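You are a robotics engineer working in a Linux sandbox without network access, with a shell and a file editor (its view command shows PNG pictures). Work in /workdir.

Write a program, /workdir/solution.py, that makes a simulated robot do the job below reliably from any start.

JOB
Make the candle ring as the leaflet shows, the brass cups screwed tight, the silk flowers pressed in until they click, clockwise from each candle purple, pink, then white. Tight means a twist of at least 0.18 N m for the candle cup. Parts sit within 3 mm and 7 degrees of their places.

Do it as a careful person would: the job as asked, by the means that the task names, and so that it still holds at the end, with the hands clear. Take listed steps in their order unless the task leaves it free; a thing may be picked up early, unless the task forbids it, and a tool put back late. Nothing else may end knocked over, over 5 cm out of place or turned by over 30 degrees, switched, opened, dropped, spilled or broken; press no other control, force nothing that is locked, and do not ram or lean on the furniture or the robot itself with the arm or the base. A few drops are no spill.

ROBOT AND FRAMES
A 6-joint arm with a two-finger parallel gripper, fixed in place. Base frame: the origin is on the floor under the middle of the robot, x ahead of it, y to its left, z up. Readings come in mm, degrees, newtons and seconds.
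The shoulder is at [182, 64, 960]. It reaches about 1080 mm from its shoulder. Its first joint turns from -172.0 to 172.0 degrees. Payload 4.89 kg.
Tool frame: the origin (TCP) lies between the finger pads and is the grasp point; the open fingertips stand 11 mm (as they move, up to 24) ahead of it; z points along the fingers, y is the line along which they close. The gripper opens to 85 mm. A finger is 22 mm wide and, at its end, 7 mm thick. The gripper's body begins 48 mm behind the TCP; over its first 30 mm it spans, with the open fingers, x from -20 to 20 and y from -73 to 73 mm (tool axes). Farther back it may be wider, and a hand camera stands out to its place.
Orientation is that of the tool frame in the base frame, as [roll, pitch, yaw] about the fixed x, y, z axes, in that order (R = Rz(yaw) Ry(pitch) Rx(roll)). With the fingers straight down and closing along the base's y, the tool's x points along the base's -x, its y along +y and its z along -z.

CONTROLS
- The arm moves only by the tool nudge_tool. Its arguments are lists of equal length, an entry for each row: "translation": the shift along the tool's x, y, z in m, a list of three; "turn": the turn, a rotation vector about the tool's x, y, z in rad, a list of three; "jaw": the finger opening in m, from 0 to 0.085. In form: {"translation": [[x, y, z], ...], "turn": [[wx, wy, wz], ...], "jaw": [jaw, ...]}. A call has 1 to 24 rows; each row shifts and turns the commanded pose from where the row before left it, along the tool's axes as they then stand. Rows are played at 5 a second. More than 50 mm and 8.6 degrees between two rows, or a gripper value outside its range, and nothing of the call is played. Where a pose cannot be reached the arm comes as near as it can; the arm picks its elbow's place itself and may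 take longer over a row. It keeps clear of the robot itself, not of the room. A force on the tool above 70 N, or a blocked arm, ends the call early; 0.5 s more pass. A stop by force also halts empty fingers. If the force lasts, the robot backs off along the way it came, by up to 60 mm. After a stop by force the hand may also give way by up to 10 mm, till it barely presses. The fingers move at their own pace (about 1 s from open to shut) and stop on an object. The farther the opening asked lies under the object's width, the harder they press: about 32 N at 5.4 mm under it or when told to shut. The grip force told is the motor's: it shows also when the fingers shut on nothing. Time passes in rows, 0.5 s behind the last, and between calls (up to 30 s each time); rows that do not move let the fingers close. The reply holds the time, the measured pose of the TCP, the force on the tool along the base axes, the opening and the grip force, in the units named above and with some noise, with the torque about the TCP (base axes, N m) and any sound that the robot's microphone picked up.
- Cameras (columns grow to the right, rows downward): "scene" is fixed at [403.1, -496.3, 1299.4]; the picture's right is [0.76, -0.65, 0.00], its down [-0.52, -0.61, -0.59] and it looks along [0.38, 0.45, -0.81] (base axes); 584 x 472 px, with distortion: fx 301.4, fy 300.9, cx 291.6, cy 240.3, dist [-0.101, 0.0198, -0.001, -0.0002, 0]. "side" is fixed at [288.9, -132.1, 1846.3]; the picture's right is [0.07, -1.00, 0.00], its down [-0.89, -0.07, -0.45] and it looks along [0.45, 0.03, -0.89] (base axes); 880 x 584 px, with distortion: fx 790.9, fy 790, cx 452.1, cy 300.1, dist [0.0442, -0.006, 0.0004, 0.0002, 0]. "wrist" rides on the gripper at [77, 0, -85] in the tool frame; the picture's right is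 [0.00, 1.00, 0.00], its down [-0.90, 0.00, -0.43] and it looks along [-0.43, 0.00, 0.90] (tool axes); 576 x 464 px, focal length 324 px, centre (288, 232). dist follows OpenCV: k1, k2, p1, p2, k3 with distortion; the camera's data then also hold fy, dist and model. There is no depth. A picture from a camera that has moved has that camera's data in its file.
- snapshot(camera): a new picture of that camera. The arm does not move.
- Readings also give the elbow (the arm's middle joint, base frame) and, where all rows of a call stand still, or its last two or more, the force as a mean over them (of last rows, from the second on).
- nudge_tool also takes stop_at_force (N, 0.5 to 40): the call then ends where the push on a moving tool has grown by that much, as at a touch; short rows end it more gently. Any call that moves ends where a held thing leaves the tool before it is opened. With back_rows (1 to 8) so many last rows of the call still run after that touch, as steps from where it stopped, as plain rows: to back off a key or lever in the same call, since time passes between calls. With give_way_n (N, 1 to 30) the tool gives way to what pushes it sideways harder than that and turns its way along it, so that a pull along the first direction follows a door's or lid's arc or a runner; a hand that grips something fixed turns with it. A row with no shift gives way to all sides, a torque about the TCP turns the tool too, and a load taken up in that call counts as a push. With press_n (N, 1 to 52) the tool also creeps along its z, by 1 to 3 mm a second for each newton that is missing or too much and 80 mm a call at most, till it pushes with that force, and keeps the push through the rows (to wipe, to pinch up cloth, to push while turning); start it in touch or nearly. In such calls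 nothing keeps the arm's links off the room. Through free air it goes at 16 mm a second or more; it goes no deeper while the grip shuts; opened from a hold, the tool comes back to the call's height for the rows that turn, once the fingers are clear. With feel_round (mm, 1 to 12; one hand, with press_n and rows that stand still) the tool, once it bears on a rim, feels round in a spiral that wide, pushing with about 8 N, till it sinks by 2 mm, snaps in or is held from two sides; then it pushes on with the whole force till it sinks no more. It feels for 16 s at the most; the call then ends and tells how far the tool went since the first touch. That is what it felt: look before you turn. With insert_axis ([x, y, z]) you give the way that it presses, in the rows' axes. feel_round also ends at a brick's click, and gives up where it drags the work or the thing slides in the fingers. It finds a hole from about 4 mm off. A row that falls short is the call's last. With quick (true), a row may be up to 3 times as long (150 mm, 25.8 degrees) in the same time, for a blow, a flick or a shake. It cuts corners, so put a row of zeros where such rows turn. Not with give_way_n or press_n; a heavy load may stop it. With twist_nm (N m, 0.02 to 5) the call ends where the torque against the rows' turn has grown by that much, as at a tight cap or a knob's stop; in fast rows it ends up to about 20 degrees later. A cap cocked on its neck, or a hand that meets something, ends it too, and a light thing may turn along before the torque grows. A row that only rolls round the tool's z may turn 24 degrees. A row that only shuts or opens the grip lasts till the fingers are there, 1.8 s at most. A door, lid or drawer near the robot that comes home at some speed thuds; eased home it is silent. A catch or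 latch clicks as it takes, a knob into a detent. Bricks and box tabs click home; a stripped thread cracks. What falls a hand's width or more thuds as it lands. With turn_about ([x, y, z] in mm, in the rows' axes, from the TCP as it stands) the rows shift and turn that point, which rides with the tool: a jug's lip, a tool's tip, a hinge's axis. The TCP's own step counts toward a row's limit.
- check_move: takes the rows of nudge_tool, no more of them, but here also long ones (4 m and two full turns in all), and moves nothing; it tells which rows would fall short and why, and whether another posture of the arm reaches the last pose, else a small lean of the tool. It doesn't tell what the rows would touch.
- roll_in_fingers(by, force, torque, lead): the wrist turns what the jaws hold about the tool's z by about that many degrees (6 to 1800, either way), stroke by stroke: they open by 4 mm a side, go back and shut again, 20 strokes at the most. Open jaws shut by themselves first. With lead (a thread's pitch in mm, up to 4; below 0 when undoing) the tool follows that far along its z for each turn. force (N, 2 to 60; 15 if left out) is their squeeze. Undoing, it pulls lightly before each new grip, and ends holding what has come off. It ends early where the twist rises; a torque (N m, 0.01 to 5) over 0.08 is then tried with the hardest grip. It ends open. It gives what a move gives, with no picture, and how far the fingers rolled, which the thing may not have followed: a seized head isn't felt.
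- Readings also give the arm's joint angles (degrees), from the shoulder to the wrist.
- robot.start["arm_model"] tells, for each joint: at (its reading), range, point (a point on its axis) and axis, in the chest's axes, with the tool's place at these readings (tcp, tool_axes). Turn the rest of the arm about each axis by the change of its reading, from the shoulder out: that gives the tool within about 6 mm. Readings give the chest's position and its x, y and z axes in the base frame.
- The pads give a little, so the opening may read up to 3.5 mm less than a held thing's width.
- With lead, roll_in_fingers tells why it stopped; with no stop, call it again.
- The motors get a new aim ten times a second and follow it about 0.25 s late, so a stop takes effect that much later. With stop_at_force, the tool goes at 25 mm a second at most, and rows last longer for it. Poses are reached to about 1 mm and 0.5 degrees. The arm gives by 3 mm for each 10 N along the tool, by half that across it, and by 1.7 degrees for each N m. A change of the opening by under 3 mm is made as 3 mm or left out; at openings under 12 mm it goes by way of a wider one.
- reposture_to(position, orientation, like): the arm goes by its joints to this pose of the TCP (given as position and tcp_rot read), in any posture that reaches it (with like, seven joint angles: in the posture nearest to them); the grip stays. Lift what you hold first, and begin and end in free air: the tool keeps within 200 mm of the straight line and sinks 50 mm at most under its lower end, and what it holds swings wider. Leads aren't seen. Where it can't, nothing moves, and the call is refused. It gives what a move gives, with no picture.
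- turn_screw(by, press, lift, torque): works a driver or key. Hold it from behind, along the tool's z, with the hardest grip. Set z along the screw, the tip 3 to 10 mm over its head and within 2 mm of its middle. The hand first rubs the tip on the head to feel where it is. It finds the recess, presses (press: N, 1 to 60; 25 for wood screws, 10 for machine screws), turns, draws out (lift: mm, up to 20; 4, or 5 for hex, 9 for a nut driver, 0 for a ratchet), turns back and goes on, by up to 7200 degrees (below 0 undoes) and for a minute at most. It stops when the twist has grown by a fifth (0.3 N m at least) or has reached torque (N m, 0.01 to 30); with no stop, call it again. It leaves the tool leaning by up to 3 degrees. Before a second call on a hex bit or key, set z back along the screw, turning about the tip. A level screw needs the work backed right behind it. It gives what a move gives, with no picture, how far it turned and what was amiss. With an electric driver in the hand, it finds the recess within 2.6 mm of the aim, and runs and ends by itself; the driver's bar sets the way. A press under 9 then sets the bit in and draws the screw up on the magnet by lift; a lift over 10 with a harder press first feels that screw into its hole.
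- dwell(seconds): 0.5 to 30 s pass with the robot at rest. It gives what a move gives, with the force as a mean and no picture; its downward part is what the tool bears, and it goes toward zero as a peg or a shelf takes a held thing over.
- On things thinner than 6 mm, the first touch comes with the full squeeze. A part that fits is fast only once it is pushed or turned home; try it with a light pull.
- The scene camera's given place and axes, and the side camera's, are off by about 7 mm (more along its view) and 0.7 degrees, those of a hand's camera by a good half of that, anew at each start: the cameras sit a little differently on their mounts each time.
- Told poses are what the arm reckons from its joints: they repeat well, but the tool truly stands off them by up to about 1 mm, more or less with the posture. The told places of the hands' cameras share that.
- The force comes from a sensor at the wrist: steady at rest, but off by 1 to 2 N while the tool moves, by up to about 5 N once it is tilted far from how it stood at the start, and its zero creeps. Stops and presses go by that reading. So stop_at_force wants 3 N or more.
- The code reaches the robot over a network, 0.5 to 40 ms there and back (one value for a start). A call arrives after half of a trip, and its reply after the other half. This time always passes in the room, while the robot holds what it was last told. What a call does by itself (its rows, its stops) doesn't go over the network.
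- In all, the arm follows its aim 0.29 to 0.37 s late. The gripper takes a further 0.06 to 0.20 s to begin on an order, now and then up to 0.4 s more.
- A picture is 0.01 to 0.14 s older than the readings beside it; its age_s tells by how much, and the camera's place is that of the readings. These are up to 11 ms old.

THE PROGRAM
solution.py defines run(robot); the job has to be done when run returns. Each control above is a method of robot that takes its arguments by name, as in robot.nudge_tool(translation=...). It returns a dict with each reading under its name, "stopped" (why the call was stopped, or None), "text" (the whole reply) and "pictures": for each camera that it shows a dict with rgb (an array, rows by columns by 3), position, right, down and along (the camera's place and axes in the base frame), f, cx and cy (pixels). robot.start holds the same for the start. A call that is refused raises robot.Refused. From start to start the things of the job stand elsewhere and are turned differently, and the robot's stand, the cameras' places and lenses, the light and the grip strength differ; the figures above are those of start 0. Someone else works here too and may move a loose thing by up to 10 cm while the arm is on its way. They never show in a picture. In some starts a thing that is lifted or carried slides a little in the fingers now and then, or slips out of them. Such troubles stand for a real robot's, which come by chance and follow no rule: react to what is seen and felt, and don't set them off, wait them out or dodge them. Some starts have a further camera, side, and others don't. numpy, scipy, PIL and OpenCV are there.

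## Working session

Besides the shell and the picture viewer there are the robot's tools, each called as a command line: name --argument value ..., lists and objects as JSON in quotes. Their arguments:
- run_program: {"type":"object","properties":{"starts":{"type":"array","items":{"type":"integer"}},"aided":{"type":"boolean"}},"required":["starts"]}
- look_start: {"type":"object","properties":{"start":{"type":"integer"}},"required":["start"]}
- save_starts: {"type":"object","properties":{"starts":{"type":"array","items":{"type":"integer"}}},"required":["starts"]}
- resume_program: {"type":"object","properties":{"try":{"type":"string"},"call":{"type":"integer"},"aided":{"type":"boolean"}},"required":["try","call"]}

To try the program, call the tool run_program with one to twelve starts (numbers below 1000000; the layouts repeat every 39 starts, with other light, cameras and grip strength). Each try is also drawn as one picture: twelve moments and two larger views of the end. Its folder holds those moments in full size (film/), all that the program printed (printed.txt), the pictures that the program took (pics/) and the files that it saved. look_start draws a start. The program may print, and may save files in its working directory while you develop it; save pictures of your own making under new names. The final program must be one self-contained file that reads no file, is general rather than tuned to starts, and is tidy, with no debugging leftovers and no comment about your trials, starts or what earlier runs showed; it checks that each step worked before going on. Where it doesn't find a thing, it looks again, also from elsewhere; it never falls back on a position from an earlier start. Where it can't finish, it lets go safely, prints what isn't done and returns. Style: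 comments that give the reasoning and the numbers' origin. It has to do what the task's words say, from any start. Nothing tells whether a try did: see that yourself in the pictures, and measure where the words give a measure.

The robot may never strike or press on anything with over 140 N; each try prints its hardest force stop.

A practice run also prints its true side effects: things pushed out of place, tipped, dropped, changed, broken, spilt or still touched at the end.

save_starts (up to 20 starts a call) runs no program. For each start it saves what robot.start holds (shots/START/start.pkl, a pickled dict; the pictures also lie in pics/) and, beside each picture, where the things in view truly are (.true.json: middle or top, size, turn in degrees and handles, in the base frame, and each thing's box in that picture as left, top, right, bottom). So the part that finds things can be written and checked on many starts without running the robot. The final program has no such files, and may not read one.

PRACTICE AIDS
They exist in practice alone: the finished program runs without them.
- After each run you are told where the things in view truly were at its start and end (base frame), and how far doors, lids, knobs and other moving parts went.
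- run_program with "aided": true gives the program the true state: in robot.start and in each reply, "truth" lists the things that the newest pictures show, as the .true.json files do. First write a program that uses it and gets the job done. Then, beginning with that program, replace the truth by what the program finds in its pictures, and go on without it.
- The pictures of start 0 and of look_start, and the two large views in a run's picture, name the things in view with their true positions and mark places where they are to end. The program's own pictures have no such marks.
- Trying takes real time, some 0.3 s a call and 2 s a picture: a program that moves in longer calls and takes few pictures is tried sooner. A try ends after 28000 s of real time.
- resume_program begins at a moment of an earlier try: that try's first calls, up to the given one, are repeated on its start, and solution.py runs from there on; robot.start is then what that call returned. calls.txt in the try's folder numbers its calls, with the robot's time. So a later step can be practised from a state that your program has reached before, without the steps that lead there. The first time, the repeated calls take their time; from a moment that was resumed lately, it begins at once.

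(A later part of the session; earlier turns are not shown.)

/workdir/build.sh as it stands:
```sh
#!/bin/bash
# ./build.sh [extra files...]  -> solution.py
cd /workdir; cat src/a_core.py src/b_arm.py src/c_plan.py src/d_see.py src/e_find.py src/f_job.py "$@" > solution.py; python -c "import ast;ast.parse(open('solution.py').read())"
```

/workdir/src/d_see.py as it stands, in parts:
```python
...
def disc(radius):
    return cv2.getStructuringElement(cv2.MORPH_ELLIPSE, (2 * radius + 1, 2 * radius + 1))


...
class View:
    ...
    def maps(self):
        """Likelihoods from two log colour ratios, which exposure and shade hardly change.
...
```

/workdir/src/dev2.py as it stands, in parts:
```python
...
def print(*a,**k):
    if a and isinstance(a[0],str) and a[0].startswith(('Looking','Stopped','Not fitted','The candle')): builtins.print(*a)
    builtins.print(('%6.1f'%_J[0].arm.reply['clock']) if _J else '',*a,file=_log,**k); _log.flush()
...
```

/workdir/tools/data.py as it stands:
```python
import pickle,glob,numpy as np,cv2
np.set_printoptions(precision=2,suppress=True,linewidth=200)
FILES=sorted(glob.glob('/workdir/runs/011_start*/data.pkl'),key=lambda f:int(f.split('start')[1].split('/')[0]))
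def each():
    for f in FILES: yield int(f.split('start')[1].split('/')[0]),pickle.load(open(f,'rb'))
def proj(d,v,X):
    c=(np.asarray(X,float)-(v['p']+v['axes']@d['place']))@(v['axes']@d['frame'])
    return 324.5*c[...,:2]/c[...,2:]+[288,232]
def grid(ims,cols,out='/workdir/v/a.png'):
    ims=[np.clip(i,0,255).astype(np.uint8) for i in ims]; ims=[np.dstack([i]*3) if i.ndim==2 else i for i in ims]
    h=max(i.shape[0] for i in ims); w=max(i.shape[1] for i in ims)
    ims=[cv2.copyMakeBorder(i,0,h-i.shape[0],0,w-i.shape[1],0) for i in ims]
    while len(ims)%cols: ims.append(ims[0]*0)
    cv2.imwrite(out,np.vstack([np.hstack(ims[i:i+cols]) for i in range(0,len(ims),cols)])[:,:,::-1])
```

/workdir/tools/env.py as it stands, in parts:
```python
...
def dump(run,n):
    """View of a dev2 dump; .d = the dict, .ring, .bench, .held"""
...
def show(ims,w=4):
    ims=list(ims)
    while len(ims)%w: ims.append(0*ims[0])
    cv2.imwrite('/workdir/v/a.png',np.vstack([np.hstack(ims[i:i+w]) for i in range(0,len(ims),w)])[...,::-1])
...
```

run_program --starts '[43,56,48]' --aided true

```text
start 43: the program ran to its end; ended at 458 s after 255 calls; force stops 0; side effects: none; picture: runs/022_start43/film.png
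truly, at the start (base frame, mm): moss ring middle [722.0, -57.0, 761.0], turned -90.0 degrees; leaf collar middle [573.0, 166.0, 746.0], turned -93.0 degrees; dinner candle middle [738.0, 331.0, 811.0], turned -92.0 degrees; leaf collar middle [610.0, 270.0, 746.0], turned -86.0 degrees; dinner candle middle [735.0, 251.0, 811.0], turned -92.0 degrees; leaf collar middle [613.0, 452.0, 746.0], turned 152.0 degrees; dinner candle middle [731.0, 171.0, 811.0], turned -92.0 degrees; candle cup middle [860.0, 143.0, 754.0], turned 79.0 degrees; candle cup middle [568.0, 354.0, 754.0], turned -177.0 degrees; candle cup middle [943.0, 186.0, 754.0], turned -60.0 degrees; silk chrysanthemum middle [550.0, -264.0, 767.0], turned -92.0 degrees; silk chrysanthemum middle [629.0, -349.0, 767.0], turned -92.0 degrees; silk chrysanthemum middle [640.0, -508.0, 761.0], turned -94.0 degrees; silk rose middle [548.0, -348.0, 777.0], turned -92.0 degrees; silk rose middle [551.0, -561.0, 771.0], turned -91.0 degrees; silk rose middle [715.0, -272.0, 777.0], turned -92.0 degrees
truly, at the end (base frame, mm): moss ring middle [722.0, -57.0, 761.0], turned -90.0 degrees; leaf collar middle [835.0, -56.0, 768.0], turned -94.0 degrees; dinner candle middle [738.0, 331.0, 811.0], turned -92.0 degrees; leaf collar middle [664.0, -156.0, 768.0], turned -155.0 degrees; dinner candle middle [735.0, 251.0, 811.0], turned -92.0 degrees; leaf collar middle [661.0, 42.0, 768.0], turned 113.0 degrees; dinner candle middle [731.0, 171.0, 811.0], turned -92.0 degrees; candle cup middle [860.0, 143.0, 754.0], turned 79.0 degrees; candle cup middle [568.0, 354.0, 754.0], turned -177.0 degrees; candle cup middle [943.0, 186.0, 754.0], turned -60.0 degrees; silk chrysanthemum middle [550.0, -264.0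, 767.0], turned -92.0 degrees; silk chrysanthemum middle [629.0, -349.0, 767.0], turned -92.0 degrees; silk chrysanthemum middle [640.0, -508.0, 761.0], turned -94.0 degrees; silk rose middle [548.0, -348.0, 777.0], turned -92.0 degrees; silk rose middle [551.0, -561.0, 771.0], turned -91.0 degrees; silk rose middle [715.0, -272.0, 777.0], turned -92.0 degrees
Looking again: the collar is not where it was.
The candle test is over

start 56: the program ran to its end; ended at 753 s after 443 calls; force stops 0; side effects: none; picture: runs/022_start56/film.png
truly, at the start (base frame, mm): moss ring middle [704.0, 50.0, 761.0], turned -90.0 degrees; leaf collar middle [949.0, 352.0, 746.0], turned -148.0 degrees; dinner candle middle [718.0, 430.0, 811.0], turned -81.0 degrees; leaf collar middle [597.0, 332.0, 746.0], turned -110.0 degrees; dinner candle middle [731.0, 351.0, 811.0], turned -81.0 degrees; leaf collar middle [570.0, 582.0, 746.0], turned -171.0 degrees; dinner candle middle [744.0, 272.0, 811.0], turned -81.0 degrees; candle cup middle [538.0, 467.0, 754.0], turned 90.0 degrees; candle cup middle [640.0, 455.0, 754.0], turned -114.0 degrees; candle cup middle [648.0, 540.0, 754.0], turned -100.0 degrees; silk chrysanthemum middle [558.0, -160.0, 767.0], turned -96.0 degrees; silk chrysanthemum middle [612.0, -444.0, 761.0], turned 30.0 degrees; silk chrysanthemum middle [770.0, -464.0, 761.0], turned -140.0 degrees; silk rose middle [550.0, -243.0, 777.0], turned -96.0 degrees; silk rose middle [817.0, -249.0, 771.0], turned 89.0 degrees; silk rose middle [836.0, -169.0, 771.0], turned 152.0 degrees
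truly, at the end (base frame, mm): moss ring middle [704.0, 50.0, 761.0], turned -90.0 degrees; leaf collar middle [646.0, 150.0, 768.0], turned 160.0 degrees; dinner candle middle [718.0, 430.0, 811.0], turned -81.0 degrees; leaf collar middle [817.0, 50.0, 768.0], turned 151.0 degrees; dinner candle middle [731.0, 351.0, 811.0], turned -81.0 degrees; leaf collar middle [645.0, -49.0, 768.0], turned 163.0 degrees; dinner candle middle [744.0, 272.0, 811.0], turned -81.0 degrees; candle cup middle [538.0, 467.0, 754.0], turned 90.0 degrees; candle cup middle [640.0, 455.0, 754.0], turned -114.0 degrees; candle cup middle [648.0, 540.0, 754.0], turned -100.0 degrees; silk chrysanthemum middle [558.0, -160.0, 767.0], turned -96.0 degrees; silk chrysanthemum middle [612.0, -444.0, 761.0], turned 30.0 degrees; silk chrysanthemum middle [770.0, -464.0, 761.0], turned -140.0 degrees; silk rose middle [550.0, -243.0, 777.0], turned -96.0 degrees; silk rose middle [817.0, -249.0, 771.0], turned 89.0 degrees; silk rose middle [836.0, -169.0, 771.0], turned 152.0 degrees
Looking again: the fingers did not close on the collar.
Looking again: the collar is not where it was.
Looking again: the fingers did not close on the collar.
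The candle test is over

start 48: the program ran to its end; ended at 555 s after 279 calls; force stops 0; side effects: none; picture: runs/022_start48/film.png
truly, at the start (base frame, mm): moss ring middle [656.0, 63.0, 761.0], turned -89.0 degrees; leaf collar middle [881.0, 248.0, 746.0], turned 171.0 degrees; dinner candle middle [671.0, 459.0, 811.0], turned -90.0 degrees; leaf collar middle [553.0, 356.0, 746.0], turned -88.0 degrees; dinner candle middle [671.0, 379.0, 811.0], turned -90.0 degrees; leaf collar middle [519.0, 483.0, 746.0], turned -120.0 degrees; dinner candle middle [671.0, 299.0, 811.0], turned -90.0 degrees; candle cup middle [623.0, 580.0, 754.0], turned 179.0 degrees; candle cup middle [549.0, 263.0, 754.0], turned 166.0 degrees; candle cup middle [756.0, 403.0, 754.0], turned -87.0 degrees; silk chrysanthemum middle [522.0, -172.0, 767.0], turned -90.0 degrees; silk chrysanthemum middle [800.0, -425.0, 761.0], turned -128.0 degrees; silk chrysanthemum middle [726.0, -163.0, 761.0], turned -44.0 degrees; silk rose middle [522.0, -256.0, 777.0], turned -90.0 degrees; silk rose middle [583.0, -472.0, 771.0], turned 173.0 degrees; silk rose middle [803.0, -253.0, 771.0], turned -18.0 degrees
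truly, at the end (base frame, mm): moss ring middle [655.0, 63.0, 761.0], turned -89.0 degrees; leaf collar middle [598.0, -38.0, 768.0], turned 143.0 degrees; dinner candle middle [671.0, 459.0, 811.0], turned -90.0 degrees; leaf collar middle [593.0, 160.0, 768.0], turned -174.0 degrees; dinner candle middle [671.0, 379.0, 811.0], turned -90.0 degrees; leaf collar middle [769.0, 66.0, 768.0], turned -163.0 degrees; dinner candle middle [671.0, 299.0, 811.0], turned -90.0 degrees; candle cup middle [623.0, 580.0, 754.0], turned 179.0 degrees; candle cup middle [548.0, 260.0, 754.0], turned -104.0 degrees; candle cup middle [756.0, 403.0, 754.0], turned -87.0 degrees; silk chrysanthemum middle [522.0, -172.0, 767.0], turned -90.0 degrees; silk chrysanthemum middle [800.0, -425.0, 761.0], turned -128.0 degrees; silk chrysanthemum middle [726.0, -163.0, 761.0], turned -44.0 degrees; silk rose middle [522.0, -256.0, 777.0], turned -90.0 degrees; silk rose middle [583.0, -472.0, 771.0], turned 173.0 degrees; silk rose middle [803.0, -253.0, 771.0], turned -18.0 degrees
Looking again: the collar is not where it was.
The candle test is over
```

```bash
cd /workdir; for s in 43 56 48; do grep -E " pick .*t180.0 y-180> <G" runs/022_start$s/log.txt | sed -E 's/.*<G/<G/; s/held.*//' | cut -c1-50 | tr '\n' ';'; echo; done; ./build.sh src/dev2.py; rm -rf src_022; cp -r src src_022; df -h /workdir | tail -1
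```

```text
<G sl-135 w22>) -> None w20.9 ;<G sl-135 w22>) -> None w21.5 ;
<G sl-135 w22>) -> None w21.3 ;<G sl-135 w22>) the fingers did not close on the c;<G sl-135 w22>) -> None w20.7 ;<G sl-135 w22>) -> None w20.4 ;<G sl-135 w22>) -> None w20.4 ;<G sl-135 w22>) the fingers did not close on the c;<G sl-135 w22>) -> None w20.7 ;
<G sl180 w65>) -> None w63.6 ;<G sl-135 w22>) -> None w20.7 ;<G sl126 w22>) -> None w20.7 ;
/dev/vda        252G  5.3G   76G   7% /
```

run_program --starts '[49,52,39,70,71,72,73,74,75,76,77,80]'

```text
start 49: the program ran to its end; ended at 1583 s after 725 calls; force stops 0; side effects: none; picture: runs/023_start49/film.png
truly, at the start (base frame, mm): moss ring middle [704.0, -100.0, 761.0], turned -90.0 degrees; leaf collar middle [602.0, 134.0, 746.0], turned -86.0 degrees; dinner candle middle [724.0, 316.0, 811.0], turned -82.0 degrees; leaf collar middle [625.0, 241.0, 746.0], turned -41.0 degrees; dinner candle middle [736.0, 237.0, 811.0], turned -82.0 degrees; leaf collar middle [630.0, 394.0, 746.0], turned -72.0 degrees; dinner candle middle [747.0, 158.0, 811.0], turned -82.0 degrees; candle cup middle [804.0, 387.0, 754.0], turned -40.0 degrees; candle cup middle [858.0, 237.0, 754.0], turned 129.0 degrees; candle cup middle [523.0, 347.0, 754.0], turned 162.0 degrees; silk chrysanthemum middle [533.0, -314.0, 761.0], turned -44.0 degrees; silk chrysanthemum middle [654.0, -395.0, 767.0], turned -90.0 degrees; silk chrysanthemum middle [870.0, -309.0, 761.0], turned 96.0 degrees; silk rose middle [782.0, -563.0, 771.0], turned 81.0 degrees; silk rose middle [665.0, -578.0, 771.0], turned -101.0 degrees; silk rose middle [834.0, -435.0, 771.0], turned -25.0 degrees
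truly, at the end (base frame, mm): moss ring middle [703.0, -100.0, 761.0], turned -90.0 degrees; leaf collar middle [817.0, -100.0, 768.0], turned -102.0 degrees; dinner candle middle [724.0, 316.0, 811.0], turned -82.0 degrees; leaf collar middle [643.0, -199.0, 768.0], turned -85.0 degrees; dinner candle middle [736.0, 237.0, 811.0], turned -82.0 degrees; leaf collar middle [645.0, -1.0, 768.0], turned -107.0 degrees; dinner candle middle [747.0, 158.0, 811.0], turned -82.0 degrees; candle cup middle [644.0, 0.0, 792.0], turned -104.0 degrees; candle cup middle [643.0, -199.0, 792.0], turned 119.0 degrees; candle cup middle [816.0, -100.0, 792.0], turned 124.0 degrees; silk chrysanthemum middle [533.0, -314.0, 761.0], turned -44.0 degrees; silk chrysanthemum middle [654.0, -395.0, 767.0], turned -90.0 degrees; silk chrysanthemum middle [870.0, -309.0, 761.0], turned 96.0 degrees; silk rose middle [585.0, -98.0, 795.0], turned 71.0 degrees; silk rose middle [722.0, -89.0, 770.0], turned 20.0 degrees; silk rose middle [758.0, -198.0, 795.0], turned 31.0 degrees
Looking again: the cup is not in the fingers as meant.
Looking again: the fingers did not close on the pink.
Looking again: the pink flower did not click.
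Looking again: no pink was found.
Looking again: no pink was found.
Looking again: no room to take the pink.
Looking again: no room to take the pink.
Looking again: no pink was found.
Looking again: no room to take the pink.
Looking again: no pink was found.
Looking again: no pink was found.
Looking again: the pink is not where it was.
Stopped: a step failed 10 times.
Not fitted: pink at place 10, purple at place 1, purple at place 5, purple at place 9, white at place 3, white at place 7, white at place 11, candle at place 0, candle at place 4, candle at place 8

start 52: the program ran to its end; ended at 1510 s after 714 calls; force stops 0; side effects: none; picture: runs/023_start52/film.png
truly, at the start (base frame, mm): moss ring middle [641.0, -54.0, 761.0], turned -89.0 degrees; leaf collar middle [532.0, 158.0, 746.0], turned -92.0 degrees; dinner candle middle [700.0, 358.0, 811.0], turned -89.0 degrees; leaf collar middle [519.0, 301.0, 746.0], turned -87.0 degrees; dinner candle middle [701.0, 278.0, 811.0], turned -89.0 degrees; leaf collar middle [541.0, 429.0, 746.0], turned 108.0 degrees; dinner candle middle [701.0, 198.0, 811.0], turned -89.0 degrees; candle cup middle [624.0, 291.0, 754.0], turned -151.0 degrees; candle cup middle [849.0, 190.0, 754.0], turned -97.0 degrees; candle cup middle [606.0, 195.0, 754.0], turned 34.0 degrees; silk chrysanthemum middle [574.0, -575.0, 761.0], turned -150.0 degrees; silk chrysanthemum middle [470.0, -518.0, 761.0], turned -164.0 degrees; silk chrysanthemum middle [686.0, -436.0, 767.0], turned -90.0 degrees; silk rose middle [522.0, -356.0, 777.0], turned -90.0 degrees; silk rose middle [691.0, -567.0, 771.0], turned 99.0 degrees; silk rose middle [686.0, -274.0, 777.0], turned -90.0 degrees
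truly, at the end (base frame, mm): moss ring middle [640.0, -54.0, 761.0], turned -88.0 degrees; leaf collar middle [753.0, -50.0, 768.0], turned -110.0 degrees; dinner candle middle [578.0, 44.0, 851.0], turned -142.0 degrees; leaf collar middle [585.0, -155.0, 768.0], turned -135.0 degrees; dinner candle middle [584.0, -156.0, 851.0], turned -149.0 degrees; leaf collar middle [578.0, 43.0, 768.0], turned 79.0 degrees; dinner candle middle [754.0, -51.0, 851.0], turned -112.0 degrees; candle cup middle [584.0, -156.0, 792.0], turned -178.0 degrees; candle cup middle [578.0, 43.0, 792.0], turned -133.0 degrees; candle cup middle [754.0, -51.0, 792.0], turned -96.0 degrees; silk chrysanthemum middle [541.0, -116.0, 785.0], turned 129.0 degrees; silk chrysanthemum middle [739.0, -109.0, 785.0], turned 67.0 degrees; silk chrysanthemum middle [635.0, 61.0, 785.0], turned -85.0 degrees; silk rose middle [700.0, -153.0, 795.0], turned -103.0 degrees; silk rose middle [692.0, 46.0, 795.0], turned -158.0 degrees; silk rose middle [525.0, -57.0, 795.0], turned -28.0 degrees
The candle ring is complete.

start 39: the program ran to its end; ended at 1902 s after 937 calls; force stops 0; side effects: none; picture: runs/023_start39/film.png
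truly, at the start (base frame, mm): moss ring middle [755.0, -55.0, 761.0], turned 87.0 degrees; leaf collar middle [616.0, 171.0, 746.0], turned 169.0 degrees; dinner candle middle [793.0, 340.0, 811.0], turned -90.0 degrees; leaf collar middle [884.0, 347.0, 746.0], turned -77.0 degrees; dinner candle middle [793.0, 260.0, 811.0], turned -90.0 degrees; leaf collar middle [652.0, 323.0, 746.0], turned 60.0 degrees; dinner candle middle [793.0, 180.0, 811.0], turned -90.0 degrees; candle cup middle [990.0, 226.0, 754.0], turned -76.0 degrees; candle cup middle [963.0, 295.0, 754.0], turned -157.0 degrees; candle cup middle [707.0, 212.0, 754.0], turned 4.0 degrees; silk chrysanthemum middle [622.0, -272.0, 767.0], turned -90.0 degrees; silk chrysanthemum middle [704.0, -354.0, 767.0], turned -90.0 degrees; silk chrysanthemum middle [786.0, -436.0, 767.0], turned -90.0 degrees; silk rose middle [585.0, -402.0, 771.0], turned -72.0 degrees; silk rose middle [773.0, -541.0, 771.0], turned -58.0 degrees; silk rose middle [914.0, -323.0, 771.0], turned 151.0 degrees
truly, at the end (base frame, mm): moss ring middle [755.0, -56.0, 761.0], turned 87.0 degrees; leaf collar middle [818.0, 41.0, 768.0], turned 161.0 degrees; dinner candle middle [642.0, -50.0, 851.0], turned -105.0 degrees; leaf collar middle [642.0, -49.0, 768.0], turned -108.0 degrees; dinner candle middle [809.0, -158.0, 851.0], turned -141.0 degrees; leaf collar middle [808.0, -158.0, 768.0], turned 22.0 degrees; dinner candle middle [819.0, 40.0, 851.0], turned -110.0 degrees; candle cup middle [642.0, -49.0, 792.0], turned -161.0 degrees; candle cup middle [809.0, -158.0, 792.0], turned -145.0 degrees; candle cup middle [819.0, 41.0, 792.0], turned 66.0 degrees; silk chrysanthemum middle [860.0, -3.0, 785.0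], turned -90.0 degrees; silk chrysanthemum middle [751.0, -171.0, 785.0], turned -153.0 degrees; silk chrysanthemum middle [660.0, 7.0, 785.0], turned 83.0 degrees; silk rose middle [872.0, -60.0, 795.0], turned 23.0 degrees; silk rose middle [695.0, -153.0, 795.0], turned -90.0 degrees; silk rose middle [704.0, 46.0, 795.0], turned -152.0 degrees
Looking again: the white could not be turned for its place.
The candle ring is complete.

start 70: the program ran to its end; ended at 2494 s after 1268 calls; force stops 0; side effects: none; picture: runs/023_start70/film.png
truly, at the start (base frame, mm): moss ring middle [610.0, -2.0, 761.0], turned -89.0 degrees; leaf collar middle [465.0, 207.0, 746.0], turned -94.0 degrees; dinner candle middle [643.0, 390.0, 811.0], turned -90.0 degrees; leaf collar middle [553.0, 321.0, 746.0], turned 20.0 degrees; dinner candle middle [643.0, 310.0, 811.0], turned -90.0 degrees; leaf collar middle [577.0, 507.0, 746.0], turned -53.0 degrees; dinner candle middle [643.0, 230.0, 811.0], turned -90.0 degrees; candle cup middle [709.0, 264.0, 754.0], turned -71.0 degrees; candle cup middle [730.0, 422.0, 754.0], turned -115.0 degrees; candle cup middle [574.0, 195.0, 754.0], turned 4.0 degrees; silk chrysanthemum middle [472.0, -222.0, 767.0], turned -90.0 degrees; silk chrysanthemum middle [554.0, -304.0, 767.0], turned -90.0 degrees; silk chrysanthemum middle [437.0, -501.0, 761.0], turned 167.0 degrees; silk rose middle [430.0, -310.0, 771.0], turned -175.0 degrees; silk rose middle [570.0, -481.0, 771.0], turned 3.0 degrees; silk rose middle [636.0, -224.0, 777.0], turned -90.0 degrees
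truly, at the end (base frame, mm): moss ring middle [609.0, -3.0, 761.0], turned -89.0 degrees; leaf collar middle [723.0, 0.0, 768.0], turned -115.0 degrees; dinner candle middle [547.0, 95.0, 851.0], turned -143.0 degrees; leaf collar middle [552.0, -103.0, 768.0], turned -23.0 degrees; dinner candle middle [553.0, -104.0, 851.0], turned -142.0 degrees; leaf collar middle [548.0, 96.0, 768.0], turned -89.0 degrees; dinner candle middle [723.0, 0.0, 851.0], turned -105.0 degrees; candle cup middle [552.0, -104.0, 792.0], turned 105.0 degrees; candle cup middle [547.0, 95.0, 792.0], turned -105.0 degrees; candle cup middle [722.0, 0.0, 792.0], turned -178.0 degrees; silk chrysanthemum middle [509.0, -64.0, 785.0], turned 90.0 degrees; silk chrysanthemum middle [605.0, 112.0, 785.0], turned -105.0 degrees; silk chrysanthemum middle [708.0, -59.0, 785.0], turned 94.0 degrees; silk rose middle [668.0, -103.0, 795.0], turned -120.0 degrees; silk rose middle [661.0, 98.0, 795.0], turned 106.0 degrees; silk rose middle [494.0, -6.0, 795.0], turned -36.0 degrees
Looking again: a move was cut short: stopped in row 4: the held thing left the tool; the commanded pose is now the measured one.
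Looking again: the fingers met something on the way to the white.
Looking again: the white did not go into its place.
Looking again: the white could not be turned for its place.
Looking again: a move was cut short: stopped in row 6: the held thing left the tool; the commanded pose is now the measured one.
Looking again: a move was cut short: stopped in row 6: the held thing left the tool; the commanded pose is now the measured one.
The candle ring is complete.

start 71: the program ran to its end; ended at 1836 s after 785 calls; force stops 0; side effects: none; picture: runs/023_start71/film.png
truly, at the start (base frame, mm): moss ring middle [654.0, -100.0, 761.0], turned -90.0 degrees; leaf collar middle [550.0, 111.0, 746.0], turned -93.0 degrees; dinner candle middle [693.0, 290.0, 811.0], turned -90.0 degrees; leaf collar middle [505.0, 218.0, 746.0], turned -99.0 degrees; dinner candle middle [693.0, 210.0, 811.0], turned -90.0 degrees; leaf collar middle [600.0, 403.0, 746.0], turned -85.0 degrees; dinner candle middle [693.0, 130.0, 811.0], turned -90.0 degrees; candle cup middle [796.0, 206.0, 754.0], turned -96.0 degrees; candle cup middle [607.0, 215.0, 754.0], turned -61.0 degrees; candle cup middle [490.0, 292.0, 754.0], turned 174.0 degrees; silk chrysanthemum middle [518.0, -307.0, 767.0], turned -90.0 degrees; silk chrysanthemum middle [837.0, -353.0, 761.0], turned 11.0 degrees; silk chrysanthemum middle [780.0, -617.0, 761.0], turned -117.0 degrees; silk rose middle [471.0, -424.0, 771.0], turned -98.0 degrees; silk rose middle [606.0, -511.0, 771.0], turned 71.0 degrees; silk rose middle [682.0, -308.0, 777.0], turned -90.0 degrees
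truly, at the end (base frame, mm): moss ring middle [653.0, -99.0, 761.0], turned -91.0 degrees; leaf collar middle [593.0, -197.0, 768.0], turned -124.0 degrees; dinner candle middle [693.0, 290.0, 811.0], turned -90.0 degrees; leaf collar middle [766.0, -100.0, 768.0], turned -131.0 degrees; dinner candle middle [693.0, 210.0, 811.0], turned -90.0 degrees; leaf collar middle [595.0, 1.0, 768.0], turned -113.0 degrees; dinner candle middle [693.0, 130.0, 811.0], turned -90.0 degrees; candle cup middle [595.0, 1.0, 792.0], turned -166.0 degrees; candle cup middle [593.0, -198.0, 792.0], turned 173.0 degrees; candle cup middle [767.0, -100.0, 792.0], turned 179.0 degrees; silk chrysanthemum middle [653.0, 17.0, 785.0], turned -32.0 degrees; silk chrysanthemum middle [751.0, -157.0, 785.0], turned -89.0 degrees; silk chrysanthemum middle [550.0, -155.0, 785.0], turned 26.0 degrees; silk rose middle [709.0, -200.0, 795.0], turned -95.0 degrees; silk rose middle [711.0, 1.0, 795.0], turned -12.0 degrees; silk rose middle [538.0, -97.0, 795.0], turned -37.0 degrees
Looking again: the pink is not where it was.
Looking again: no room to take the white.
Looking again: no room to take the white.
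Looking again: no room to take the white.
Looking again: no room to take the white.
Looking again: no room to take the white.
Looking again: no room to take the white.
Looking again: no room to take the white.
Looking again: no room to take the white.
Looking again: no room to take the white.
Looking again: no room to take the white.
Stopped: a step failed 10 times.
Not fitted: white at place 11, candle at place 0, candle at place 4, candle at place 8

start 72: the program ran to its end; ended at 1904 s after 824 calls; force stops 0; side effects: none; picture: runs/023_start72/film.png
truly, at the start (base frame, mm): moss ring middle [604.0, 0.0, 761.0], turned -90.0 degrees; leaf collar middle [480.0, 225.0, 746.0], turned -116.0 degrees; dinner candle middle [655.0, 391.0, 811.0], turned -94.0 degrees; leaf collar middle [484.0, 341.0, 746.0], turned -89.0 degrees; dinner candle middle [649.0, 311.0, 811.0], turned -94.0 degrees; leaf collar middle [491.0, 447.0, 746.0], turned 31.0 degrees; dinner candle middle [644.0, 231.0, 811.0], turned -94.0 degrees; candle cup middle [576.0, 343.0, 754.0], turned 112.0 degrees; candle cup middle [738.0, 379.0, 754.0], turned 123.0 degrees; candle cup middle [795.0, 212.0, 754.0], turned -116.0 degrees; silk chrysanthemum middle [457.0, -219.0, 767.0], turned -89.0 degrees; silk chrysanthemum middle [540.0, -300.0, 767.0], turned -89.0 degrees; silk chrysanthemum middle [815.0, -359.0, 761.0], turned -157.0 degrees; silk rose middle [458.0, -303.0, 777.0], turned -89.0 degrees; silk rose middle [456.0, -463.0, 771.0], turned -83.0 degrees; silk rose middle [717.0, -313.0, 771.0], turned -61.0 degrees
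truly, at the end (base frame, mm): moss ring middle [601.0, -1.0, 761.0], turned -90.0 degrees; leaf collar middle [715.0, 0.0, 768.0], turned -138.0 degrees; dinner candle middle [655.0, 391.0, 811.0], turned -94.0 degrees; leaf collar middle [541.0, -101.0, 768.0], turned -141.0 degrees; dinner candle middle [649.0, 311.0, 811.0], turned -94.0 degrees; leaf collar middle [542.0, 98.0, 768.0], turned -2.0 degrees; dinner candle middle [644.0, 231.0, 811.0], turned -94.0 degrees; candle cup middle [714.0, -1.0, 792.0], turned -149.0 degrees; candle cup middle [542.0, 99.0, 792.0], turned 138.0 degrees; candle cup middle [542.0, -101.0, 792.0], turned -165.0 degrees; silk chrysanthemum middle [500.0, -59.0, 785.0], turned 127.0 degrees; silk chrysanthemum middle [600.0, 114.0, 785.0], turned -109.0 degrees; silk chrysanthemum middle [698.0, -58.0, 785.0], turned 4.0 degrees; silk rose middle [657.0, -99.0, 795.0], turned 20.0 degrees; silk rose middle [484.0, -2.0, 795.0], turned -137.0 degrees; silk rose middle [658.0, 99.0, 795.0], turned -11.0 degrees
Looking again: the cup is not in the fingers as meant.
Looking again: no room to take the white.
Looking again: no room to take the white.
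Looking again: no room to take the white.
Looking again: no room to take the white.
Looking again: no room to take the white.
Looking again: no room to take the white.
Looking again: no room to take the white.
Looking again: no room to take the white.
Looking again: no room to take the white.
Looking again: no room to take the white.
Stopped: a step failed 10 times.
Not fitted: white at place 11, candle at place 0, candle at place 4, candle at place 8

start 73: the program ran to its end; ended at 1897 s after 902 calls; force stops 0; side effects: none; picture: runs/023_start73/film.png
truly, at the start (base frame, mm): moss ring middle [705.0, -106.0, 761.0], turned -90.0 degrees; leaf collar middle [613.0, 101.0, 746.0], turned -89.0 degrees; dinner candle middle [732.0, 305.0, 811.0], turned -89.0 degrees; leaf collar middle [554.0, 240.0, 746.0], turned 84.0 degrees; dinner candle middle [733.0, 225.0, 811.0], turned -89.0 degrees; leaf collar middle [608.0, 347.0, 746.0], turned 88.0 degrees; dinner candle middle [735.0, 145.0, 811.0], turned -89.0 degrees; candle cup middle [665.0, 203.0, 754.0], turned -117.0 degrees; candle cup middle [818.0, 130.0, 754.0], turned 14.0 degrees; candle cup middle [838.0, 234.0, 754.0], turned 136.0 degrees; silk chrysanthemum middle [610.0, -611.0, 761.0], turned 83.0 degrees; silk chrysanthemum middle [822.0, -482.0, 761.0], turned 58.0 degrees; silk chrysanthemum middle [724.0, -475.0, 767.0], turned -89.0 degrees; silk rose middle [559.0, -398.0, 777.0], turned -89.0 degrees; silk rose middle [563.0, -529.0, 771.0], turned 28.0 degrees; silk rose middle [810.0, -351.0, 771.0], turned 117.0 degrees
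truly, at the end (base frame, mm): moss ring middle [705.0, -106.0, 761.0], turned -90.0 degrees; leaf collar middle [818.0, -106.0, 768.0], turned -111.0 degrees; dinner candle middle [646.0, -7.0, 851.0], turned -134.0 degrees; leaf collar middle [646.0, -206.0, 768.0], turned 30.0 degrees; dinner candle middle [645.0, -207.0, 851.0], turned -142.0 degrees; leaf collar middle [646.0, -7.0, 768.0], turned 51.0 degrees; dinner candle middle [819.0, -107.0, 851.0], turned -104.0 degrees; candle cup middle [818.0, -107.0, 792.0], turned -96.0 degrees; candle cup middle [646.0, -206.0, 792.0], turned -106.0 degrees; candle cup middle [646.0, -7.0, 792.0], turned 126.0 degrees; silk chrysanthemum middle [803.0, -165.0, 785.0], turned 136.0 degrees; silk chrysanthemum middle [604.0, -163.0, 785.0], turned -65.0 degrees; silk chrysanthemum middle [704.0, 8.0, 785.0], turned -148.0 degrees; silk rose middle [761.0, -205.0, 795.0], turned 20.0 degrees; silk rose middle [588.0, -106.0, 795.0], turned 69.0 degrees; silk rose middle [760.0, -8.0, 795.0], turned -175.0 degrees
Looking again: the collar is not where it was.
Looking again: no room to set the white down.
The candle ring is complete.

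start 74: the program ran to its end; ended at 1696 s after 817 calls; force stops 0; side effects: none; picture: runs/023_start74/film.png
truly, at the start (base frame, mm): moss ring middle [700.0, -61.0, 761.0], turned -92.0 degrees; leaf collar middle [604.0, 153.0, 746.0], turned -89.0 degrees; dinner candle middle [684.0, 346.0, 811.0], turned -89.0 degrees; leaf collar middle [590.0, 275.0, 746.0], turned -69.0 degrees; dinner candle middle [685.0, 266.0, 811.0], turned -89.0 degrees; leaf collar middle [576.0, 413.0, 746.0], turned 52.0 degrees; dinner candle middle [687.0, 186.0, 811.0], turned -89.0 degrees; candle cup middle [872.0, 168.0, 754.0], turned -84.0 degrees; candle cup middle [776.0, 465.0, 754.0], turned -83.0 degrees; candle cup middle [714.0, 420.0, 754.0], turned -3.0 degrees; silk chrysanthemum middle [572.0, -273.0, 767.0], turned -90.0 degrees; silk chrysanthemum middle [833.0, -304.0, 761.0], turned 45.0 degrees; silk chrysanthemum middle [735.0, -437.0, 767.0], turned -90.0 degrees; silk rose middle [837.0, -393.0, 771.0], turned -7.0 degrees; silk rose middle [576.0, -523.0, 771.0], turned -78.0 degrees; silk rose middle [736.0, -274.0, 777.0], turned -90.0 degrees
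truly, at the end (base frame, mm): moss ring middle [697.0, -61.0, 761.0], turned -92.0 degrees; leaf collar middle [810.0, -66.0, 768.0], turned -114.0 degrees; dinner candle middle [642.0, 40.0, 851.0], turned -96.0 degrees; leaf collar middle [636.0, -158.0, 768.0], turned -114.0 degrees; dinner candle middle [635.0, -159.0, 851.0], turned -96.0 degrees; leaf collar middle [642.0, 40.0, 768.0], turned 15.0 degrees; dinner candle middle [811.0, -66.0, 851.0], turned -126.0 degrees; candle cup middle [635.0, -159.0, 792.0], turned -80.0 degrees; candle cup middle [642.0, 40.0, 792.0], turned 124.0 degrees; candle cup middle [811.0, -65.0, 792.0], turned 70.0 degrees; silk chrysanthemum middle [594.0, -116.0, 785.0], turned 79.0 degrees; silk chrysanthemum middle [793.0, -122.0, 785.0], turned 44.0 degrees; silk chrysanthemum middle [701.0, 54.0, 785.0], turned -119.0 degrees; silk rose middle [756.0, 37.0, 795.0], turned 69.0 degrees; silk rose middle [750.0, -162.0, 795.0], turned 32.0 degrees; silk rose middle [582.0, -57.0, 795.0], turned -35.0 degrees
Looking again: the collar is not where it was.
Looking again: the candle is not where it was.
Looking again: no candle was found.
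Looking again: no candle was found.
Looking again: the candle is not where it was.
The candle ring is complete.

start 75: the program ran to its end; ended at 1627 s after 761 calls; force stops 0; side effects: none; picture: runs/023_start75/film.png
truly, at the start (base frame, mm): moss ring middle [586.0, -56.0, 761.0], turned -90.0 degrees; leaf collar middle [535.0, 165.0, 746.0], turned -3.0 degrees; dinner candle middle [645.0, 321.0, 811.0], turned -88.0 degrees; leaf collar middle [468.0, 266.0, 746.0], turned -90.0 degrees; dinner candle middle [647.0, 241.0, 811.0], turned -88.0 degrees; leaf collar middle [508.0, 425.0, 746.0], turned 9.0 degrees; dinner candle middle [649.0, 161.0, 811.0], turned -88.0 degrees; candle cup middle [654.0, 432.0, 754.0], turned -57.0 degrees; candle cup middle [556.0, 330.0, 754.0], turned 169.0 degrees; candle cup middle [736.0, 148.0, 754.0], turned 1.0 degrees; silk chrysanthemum middle [478.0, -262.0, 767.0], turned -93.0 degrees; silk chrysanthemum middle [556.0, -348.0, 767.0], turned -93.0 degrees; silk chrysanthemum middle [754.0, -456.0, 761.0], turned 144.0 degrees; silk rose middle [641.0, -527.0, 771.0], turned 24.0 degrees; silk rose middle [449.0, -508.0, 771.0], turned -18.0 degrees; silk rose middle [642.0, -273.0, 777.0], turned -93.0 degrees
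truly, at the end (base frame, mm): moss ring middle [583.0, -55.0, 761.0], turned -90.0 degrees; leaf collar middle [525.0, -154.0, 768.0], turned -37.0 degrees; dinner candle middle [524.0, 45.0, 851.0], turned -133.0 degrees; leaf collar middle [696.0, -54.0, 768.0], turned -127.0 degrees; dinner candle middle [525.0, -154.0, 851.0], turned -141.0 degrees; leaf collar middle [524.0, 45.0, 768.0], turned -33.0 degrees; dinner candle middle [696.0, -55.0, 851.0], turned -87.0 degrees; candle cup middle [524.0, 45.0, 792.0], turned 34.0 degrees; candle cup middle [697.0, -54.0, 792.0], turned 81.0 degrees; candle cup middle [524.0, -155.0, 792.0], turned 34.0 degrees; silk chrysanthemum middle [481.0, -113.0, 785.0], turned 83.0 degrees; silk chrysanthemum middle [582.0, 61.0, 785.0], turned -74.0 degrees; silk chrysanthemum middle [681.0, -111.0, 785.0], turned 3.0 degrees; silk rose middle [639.0, 44.0, 795.0], turned -119.0 degrees; silk rose middle [641.0, -154.0, 795.0], turned -57.0 degrees; silk rose middle [467.0, -54.0, 795.0], turned -2.0 degrees
Looking again: the cup is not where it was.
The candle ring is complete.

start 76: the program ran to its end; ended at 93 s after 47 calls; force stops 0; side effects: none; picture: runs/023_start76/film.png
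truly, at the start (base frame, mm): moss ring middle [654.0, -50.0, 761.0], turned -90.0 degrees; leaf collar middle [542.0, 154.0, 746.0], turned -90.0 degrees; dinner candle middle [678.0, 321.0, 811.0], turned -86.0 degrees; leaf collar middle [544.0, 261.0, 746.0], turned -149.0 degrees; dinner candle middle [683.0, 241.0, 811.0], turned -86.0 degrees; leaf collar middle [575.0, 432.0, 746.0], turned 56.0 degrees; dinner candle middle [688.0, 161.0, 811.0], turned -86.0 degrees; candle cup middle [762.0, 164.0, 754.0], turned -3.0 degrees; candle cup middle [488.0, 342.0, 754.0], turned 176.0 degrees; candle cup middle [824.0, 384.0, 754.0], turned 126.0 degrees; silk chrysanthemum middle [672.0, -549.0, 761.0], turned 106.0 degrees; silk chrysanthemum middle [589.0, -371.0, 767.0], turned -83.0 degrees; silk chrysanthemum middle [698.0, -281.0, 761.0], turned 44.0 degrees; silk rose middle [508.0, -382.0, 777.0], turned -83.0 degrees; silk rose middle [599.0, -454.0, 777.0], turned -83.0 degrees; silk rose middle [865.0, -436.0, 771.0], turned -74.0 degrees
truly, at the end (base frame, mm): moss ring middle [654.0, -50.0, 761.0], turned -90.0 degrees; leaf collar middle [542.0, 154.0, 746.0], turned -90.0 degrees; dinner candle middle [678.0, 321.0, 811.0], turned -86.0 degrees; leaf collar middle [544.0, 261.0, 746.0], turned -149.0 degrees; dinner candle middle [683.0, 241.0, 811.0], turned -86.0 degrees; leaf collar middle [575.0, 432.0, 746.0], turned 56.0 degrees; dinner candle middle [688.0, 161.0, 811.0], turned -86.0 degrees; candle cup middle [762.0, 164.0, 754.0], turned -3.0 degrees; candle cup middle [488.0, 342.0, 754.0], turned 176.0 degrees; candle cup middle [824.0, 384.0, 754.0], turned 126.0 degrees; silk chrysanthemum middle [672.0, -549.0, 761.0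], turned 106.0 degrees; silk chrysanthemum middle [589.0, -371.0, 767.0], turned -83.0 degrees; silk chrysanthemum middle [698.0, -281.0, 761.0], turned 44.0 degrees; silk rose middle [508.0, -382.0, 777.0], turned -83.0 degrees; silk rose middle [599.0, -454.0, 777.0], turned -83.0 degrees; silk rose middle [865.0, -436.0, 771.0], turned -74.0 degrees
Looking again: the ring was not found.
Looking again: the ring was not found.
Looking again: the ring was not found.
Stopped: a step failed 3 times.
Not fitted: collar at place 0, collar at place 4, collar at place 8, cup at place 0, cup at place 4, cup at place 8, pink at place 2, pink at place 6, pink at place 10, purple at place 1, purple at place 5, purple at place 9, white at place 3, white at place 7, white at place 11, candle at place 0, candle at place 4, candle at place 8

start 77: the program ran to its end; ended at 1566 s after 725 calls; force stops 0; side effects: none; picture: runs/023_start77/film.png
truly, at the start (base frame, mm): moss ring middle [625.0, 4.0, 761.0], turned -92.0 degrees; leaf collar middle [467.0, 259.0, 746.0], turned -154.0 degrees; dinner candle middle [643.0, 390.0, 811.0], turned -90.0 degrees; leaf collar middle [786.0, 279.0, 746.0], turned -157.0 degrees; dinner candle middle [643.0, 310.0, 811.0], turned -90.0 degrees; leaf collar middle [498.0, 476.0, 746.0], turned -140.0 degrees; dinner candle middle [643.0, 230.0, 811.0], turned -90.0 degrees; candle cup middle [458.0, 363.0, 754.0], turned 145.0 degrees; candle cup middle [712.0, 485.0, 754.0], turned -29.0 degrees; candle cup middle [572.0, 217.0, 754.0], turned 140.0 degrees; silk chrysanthemum middle [462.0, -223.0, 767.0], turned -88.0 degrees; silk chrysanthemum middle [547.0, -302.0, 767.0], turned -88.0 degrees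; silk chrysanthemum middle [631.0, -381.0, 767.0], turned -88.0 degrees; silk rose middle [620.0, -486.0, 771.0], turned -83.0 degrees; silk rose middle [836.0, -363.0, 771.0], turned -162.0 degrees; silk rose middle [710.0, -272.0, 771.0], turned 73.0 degrees
truly, at the end (base frame, mm): moss ring middle [620.0, 6.0, 761.0], turned -92.0 degrees; leaf collar middle [733.0, 2.0, 768.0], turned 177.0 degrees; dinner candle middle [565.0, 108.0, 851.0], turned -142.0 degrees; leaf collar middle [565.0, 108.0, 768.0], turned -171.0 degrees; dinner candle middle [558.0, -91.0, 851.0], turned -143.0 degrees; leaf collar middle [558.0, -91.0, 768.0], turned 162.0 degrees; dinner candle middle [734.0, 2.0, 851.0], turned -91.0 degrees; candle cup middle [733.0, 2.0, 792.0], turned 92.0 degrees; candle cup middle [565.0, 108.0, 792.0], turned -120.0 degrees; candle cup middle [557.0, -91.0, 792.0], turned 58.0 degrees; silk chrysanthemum middle [717.0, -55.0, 785.0], turned -128.0 degrees; silk chrysanthemum middle [518.0, -48.0, 785.0], turned -161.0 degrees; silk chrysanthemum middle [624.0, 121.0, 785.0], turned -140.0 degrees; silk rose middle [505.0, 11.0, 795.0], turned -7.0 degrees; silk rose middle [679.0, 102.0, 795.0], turned -162.0 degrees; silk rose middle [672.0, -94.0, 795.0], turned 44.0 degrees
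The candle ring is complete.

start 80: the program ran to its end; ended at 91 s after 47 calls; force stops 0; side effects: none; picture: runs/023_start80/film.png
truly, at the start (base frame, mm): moss ring middle [594.0, -99.0, 761.0], turned -89.0 degrees; leaf collar middle [581.0, 402.0, 746.0], turned -173.0 degrees; dinner candle middle [633.0, 282.0, 811.0], turned -88.0 degrees; leaf collar middle [726.0, 205.0, 746.0], turned -3.0 degrees; dinner candle middle [636.0, 202.0, 811.0], turned -88.0 degrees; leaf collar middle [489.0, 248.0, 746.0], turned -2.0 degrees; dinner candle middle [639.0, 122.0, 811.0], turned -88.0 degrees; candle cup middle [693.0, 415.0, 754.0], turned -100.0 degrees; candle cup middle [529.0, 175.0, 754.0], turned -3.0 degrees; candle cup middle [493.0, 345.0, 754.0], turned -28.0 degrees; silk chrysanthemum middle [458.0, -322.0, 767.0], turned -88.0 degrees; silk chrysanthemum middle [469.0, -604.0, 761.0], turned 39.0 degrees; silk chrysanthemum middle [579.0, -612.0, 761.0], turned -103.0 degrees; silk rose middle [461.0, -405.0, 777.0], turned -88.0 degrees; silk rose middle [694.0, -565.0, 771.0], turned -119.0 degrees; silk rose middle [750.0, -374.0, 771.0], turned 124.0 degrees
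truly, at the end (base frame, mm): moss ring middle [594.0, -99.0, 761.0], turned -89.0 degrees; leaf collar middle [581.0, 402.0, 746.0], turned -173.0 degrees; dinner candle middle [633.0, 282.0, 811.0], turned -88.0 degrees; leaf collar middle [726.0, 205.0, 746.0], turned -3.0 degrees; dinner candle middle [636.0, 202.0, 811.0], turned -88.0 degrees; leaf collar middle [489.0, 248.0, 746.0], turned -2.0 degrees; dinner candle middle [639.0, 122.0, 811.0], turned -88.0 degrees; candle cup middle [693.0, 415.0, 754.0], turned -100.0 degrees; candle cup middle [529.0, 175.0, 754.0], turned -3.0 degrees; candle cup middle [493.0, 345.0, 754.0], turned -28.0 degrees; silk chrysanthemum middle [458.0, -322.0, 767.0], turned -88.0 degrees; silk chrysanthemum middle [469.0, -604.0, 761.0], turned 39.0 degrees; silk chrysanthemum middle [579.0, -612.0, 761.0], turned -103.0 degrees; silk rose middle [461.0, -405.0, 777.0], turned -88.0 degrees; silk rose middle [694.0, -565.0, 771.0], turned -119.0 degrees; silk rose middle [750.0, -374.0, 771.0], turned 124.0 degrees
Looking again: the ring was not found.
Looking again: the ring was not found.
Looking again: the ring was not found.
Stopped: a step failed 3 times.
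Not fitted: collar at place 0, collar at place 4, collar at place 8, cup at place 0, cup at place 4, cup at place 8, pink at place 2, pink at place 6, pink at place 10, purple at place 1, purple at place 5, purple at place 9, white at place 3, white at place 7, white at place 11, candle at place 0, candle at place 4, candle at place 8
```

```bash
cd /workdir; cat > /tmp/t.py <<'EOF'
exec(open('/workdir/tools/env.py').read())
ims=[]
for run in ('023_start76','023_start80'):
    for n in (1,2):
        v=dump(run,n); g=cv2.morphologyEx((v.maps["green"] > 0.5).astype(np.uint8), cv2.MORPH_OPEN, disc(4))
        ims+=[cv2.resize(x,None,fx=0.7,fy=0.7) for x in (v.rgb,np.dstack([g*255]*3))]
        print(run,n,np.median(v.rgb.reshape(-1,3),0))
show(ims,4)
EOF
python /tmp/t.py
```

```text
023_start76 1 [144. 128. 115.]
023_start76 2 [143. 126. 114.]
023_start80 1 [151. 135. 126.]
023_start80 2 [152. 138. 130.]
```

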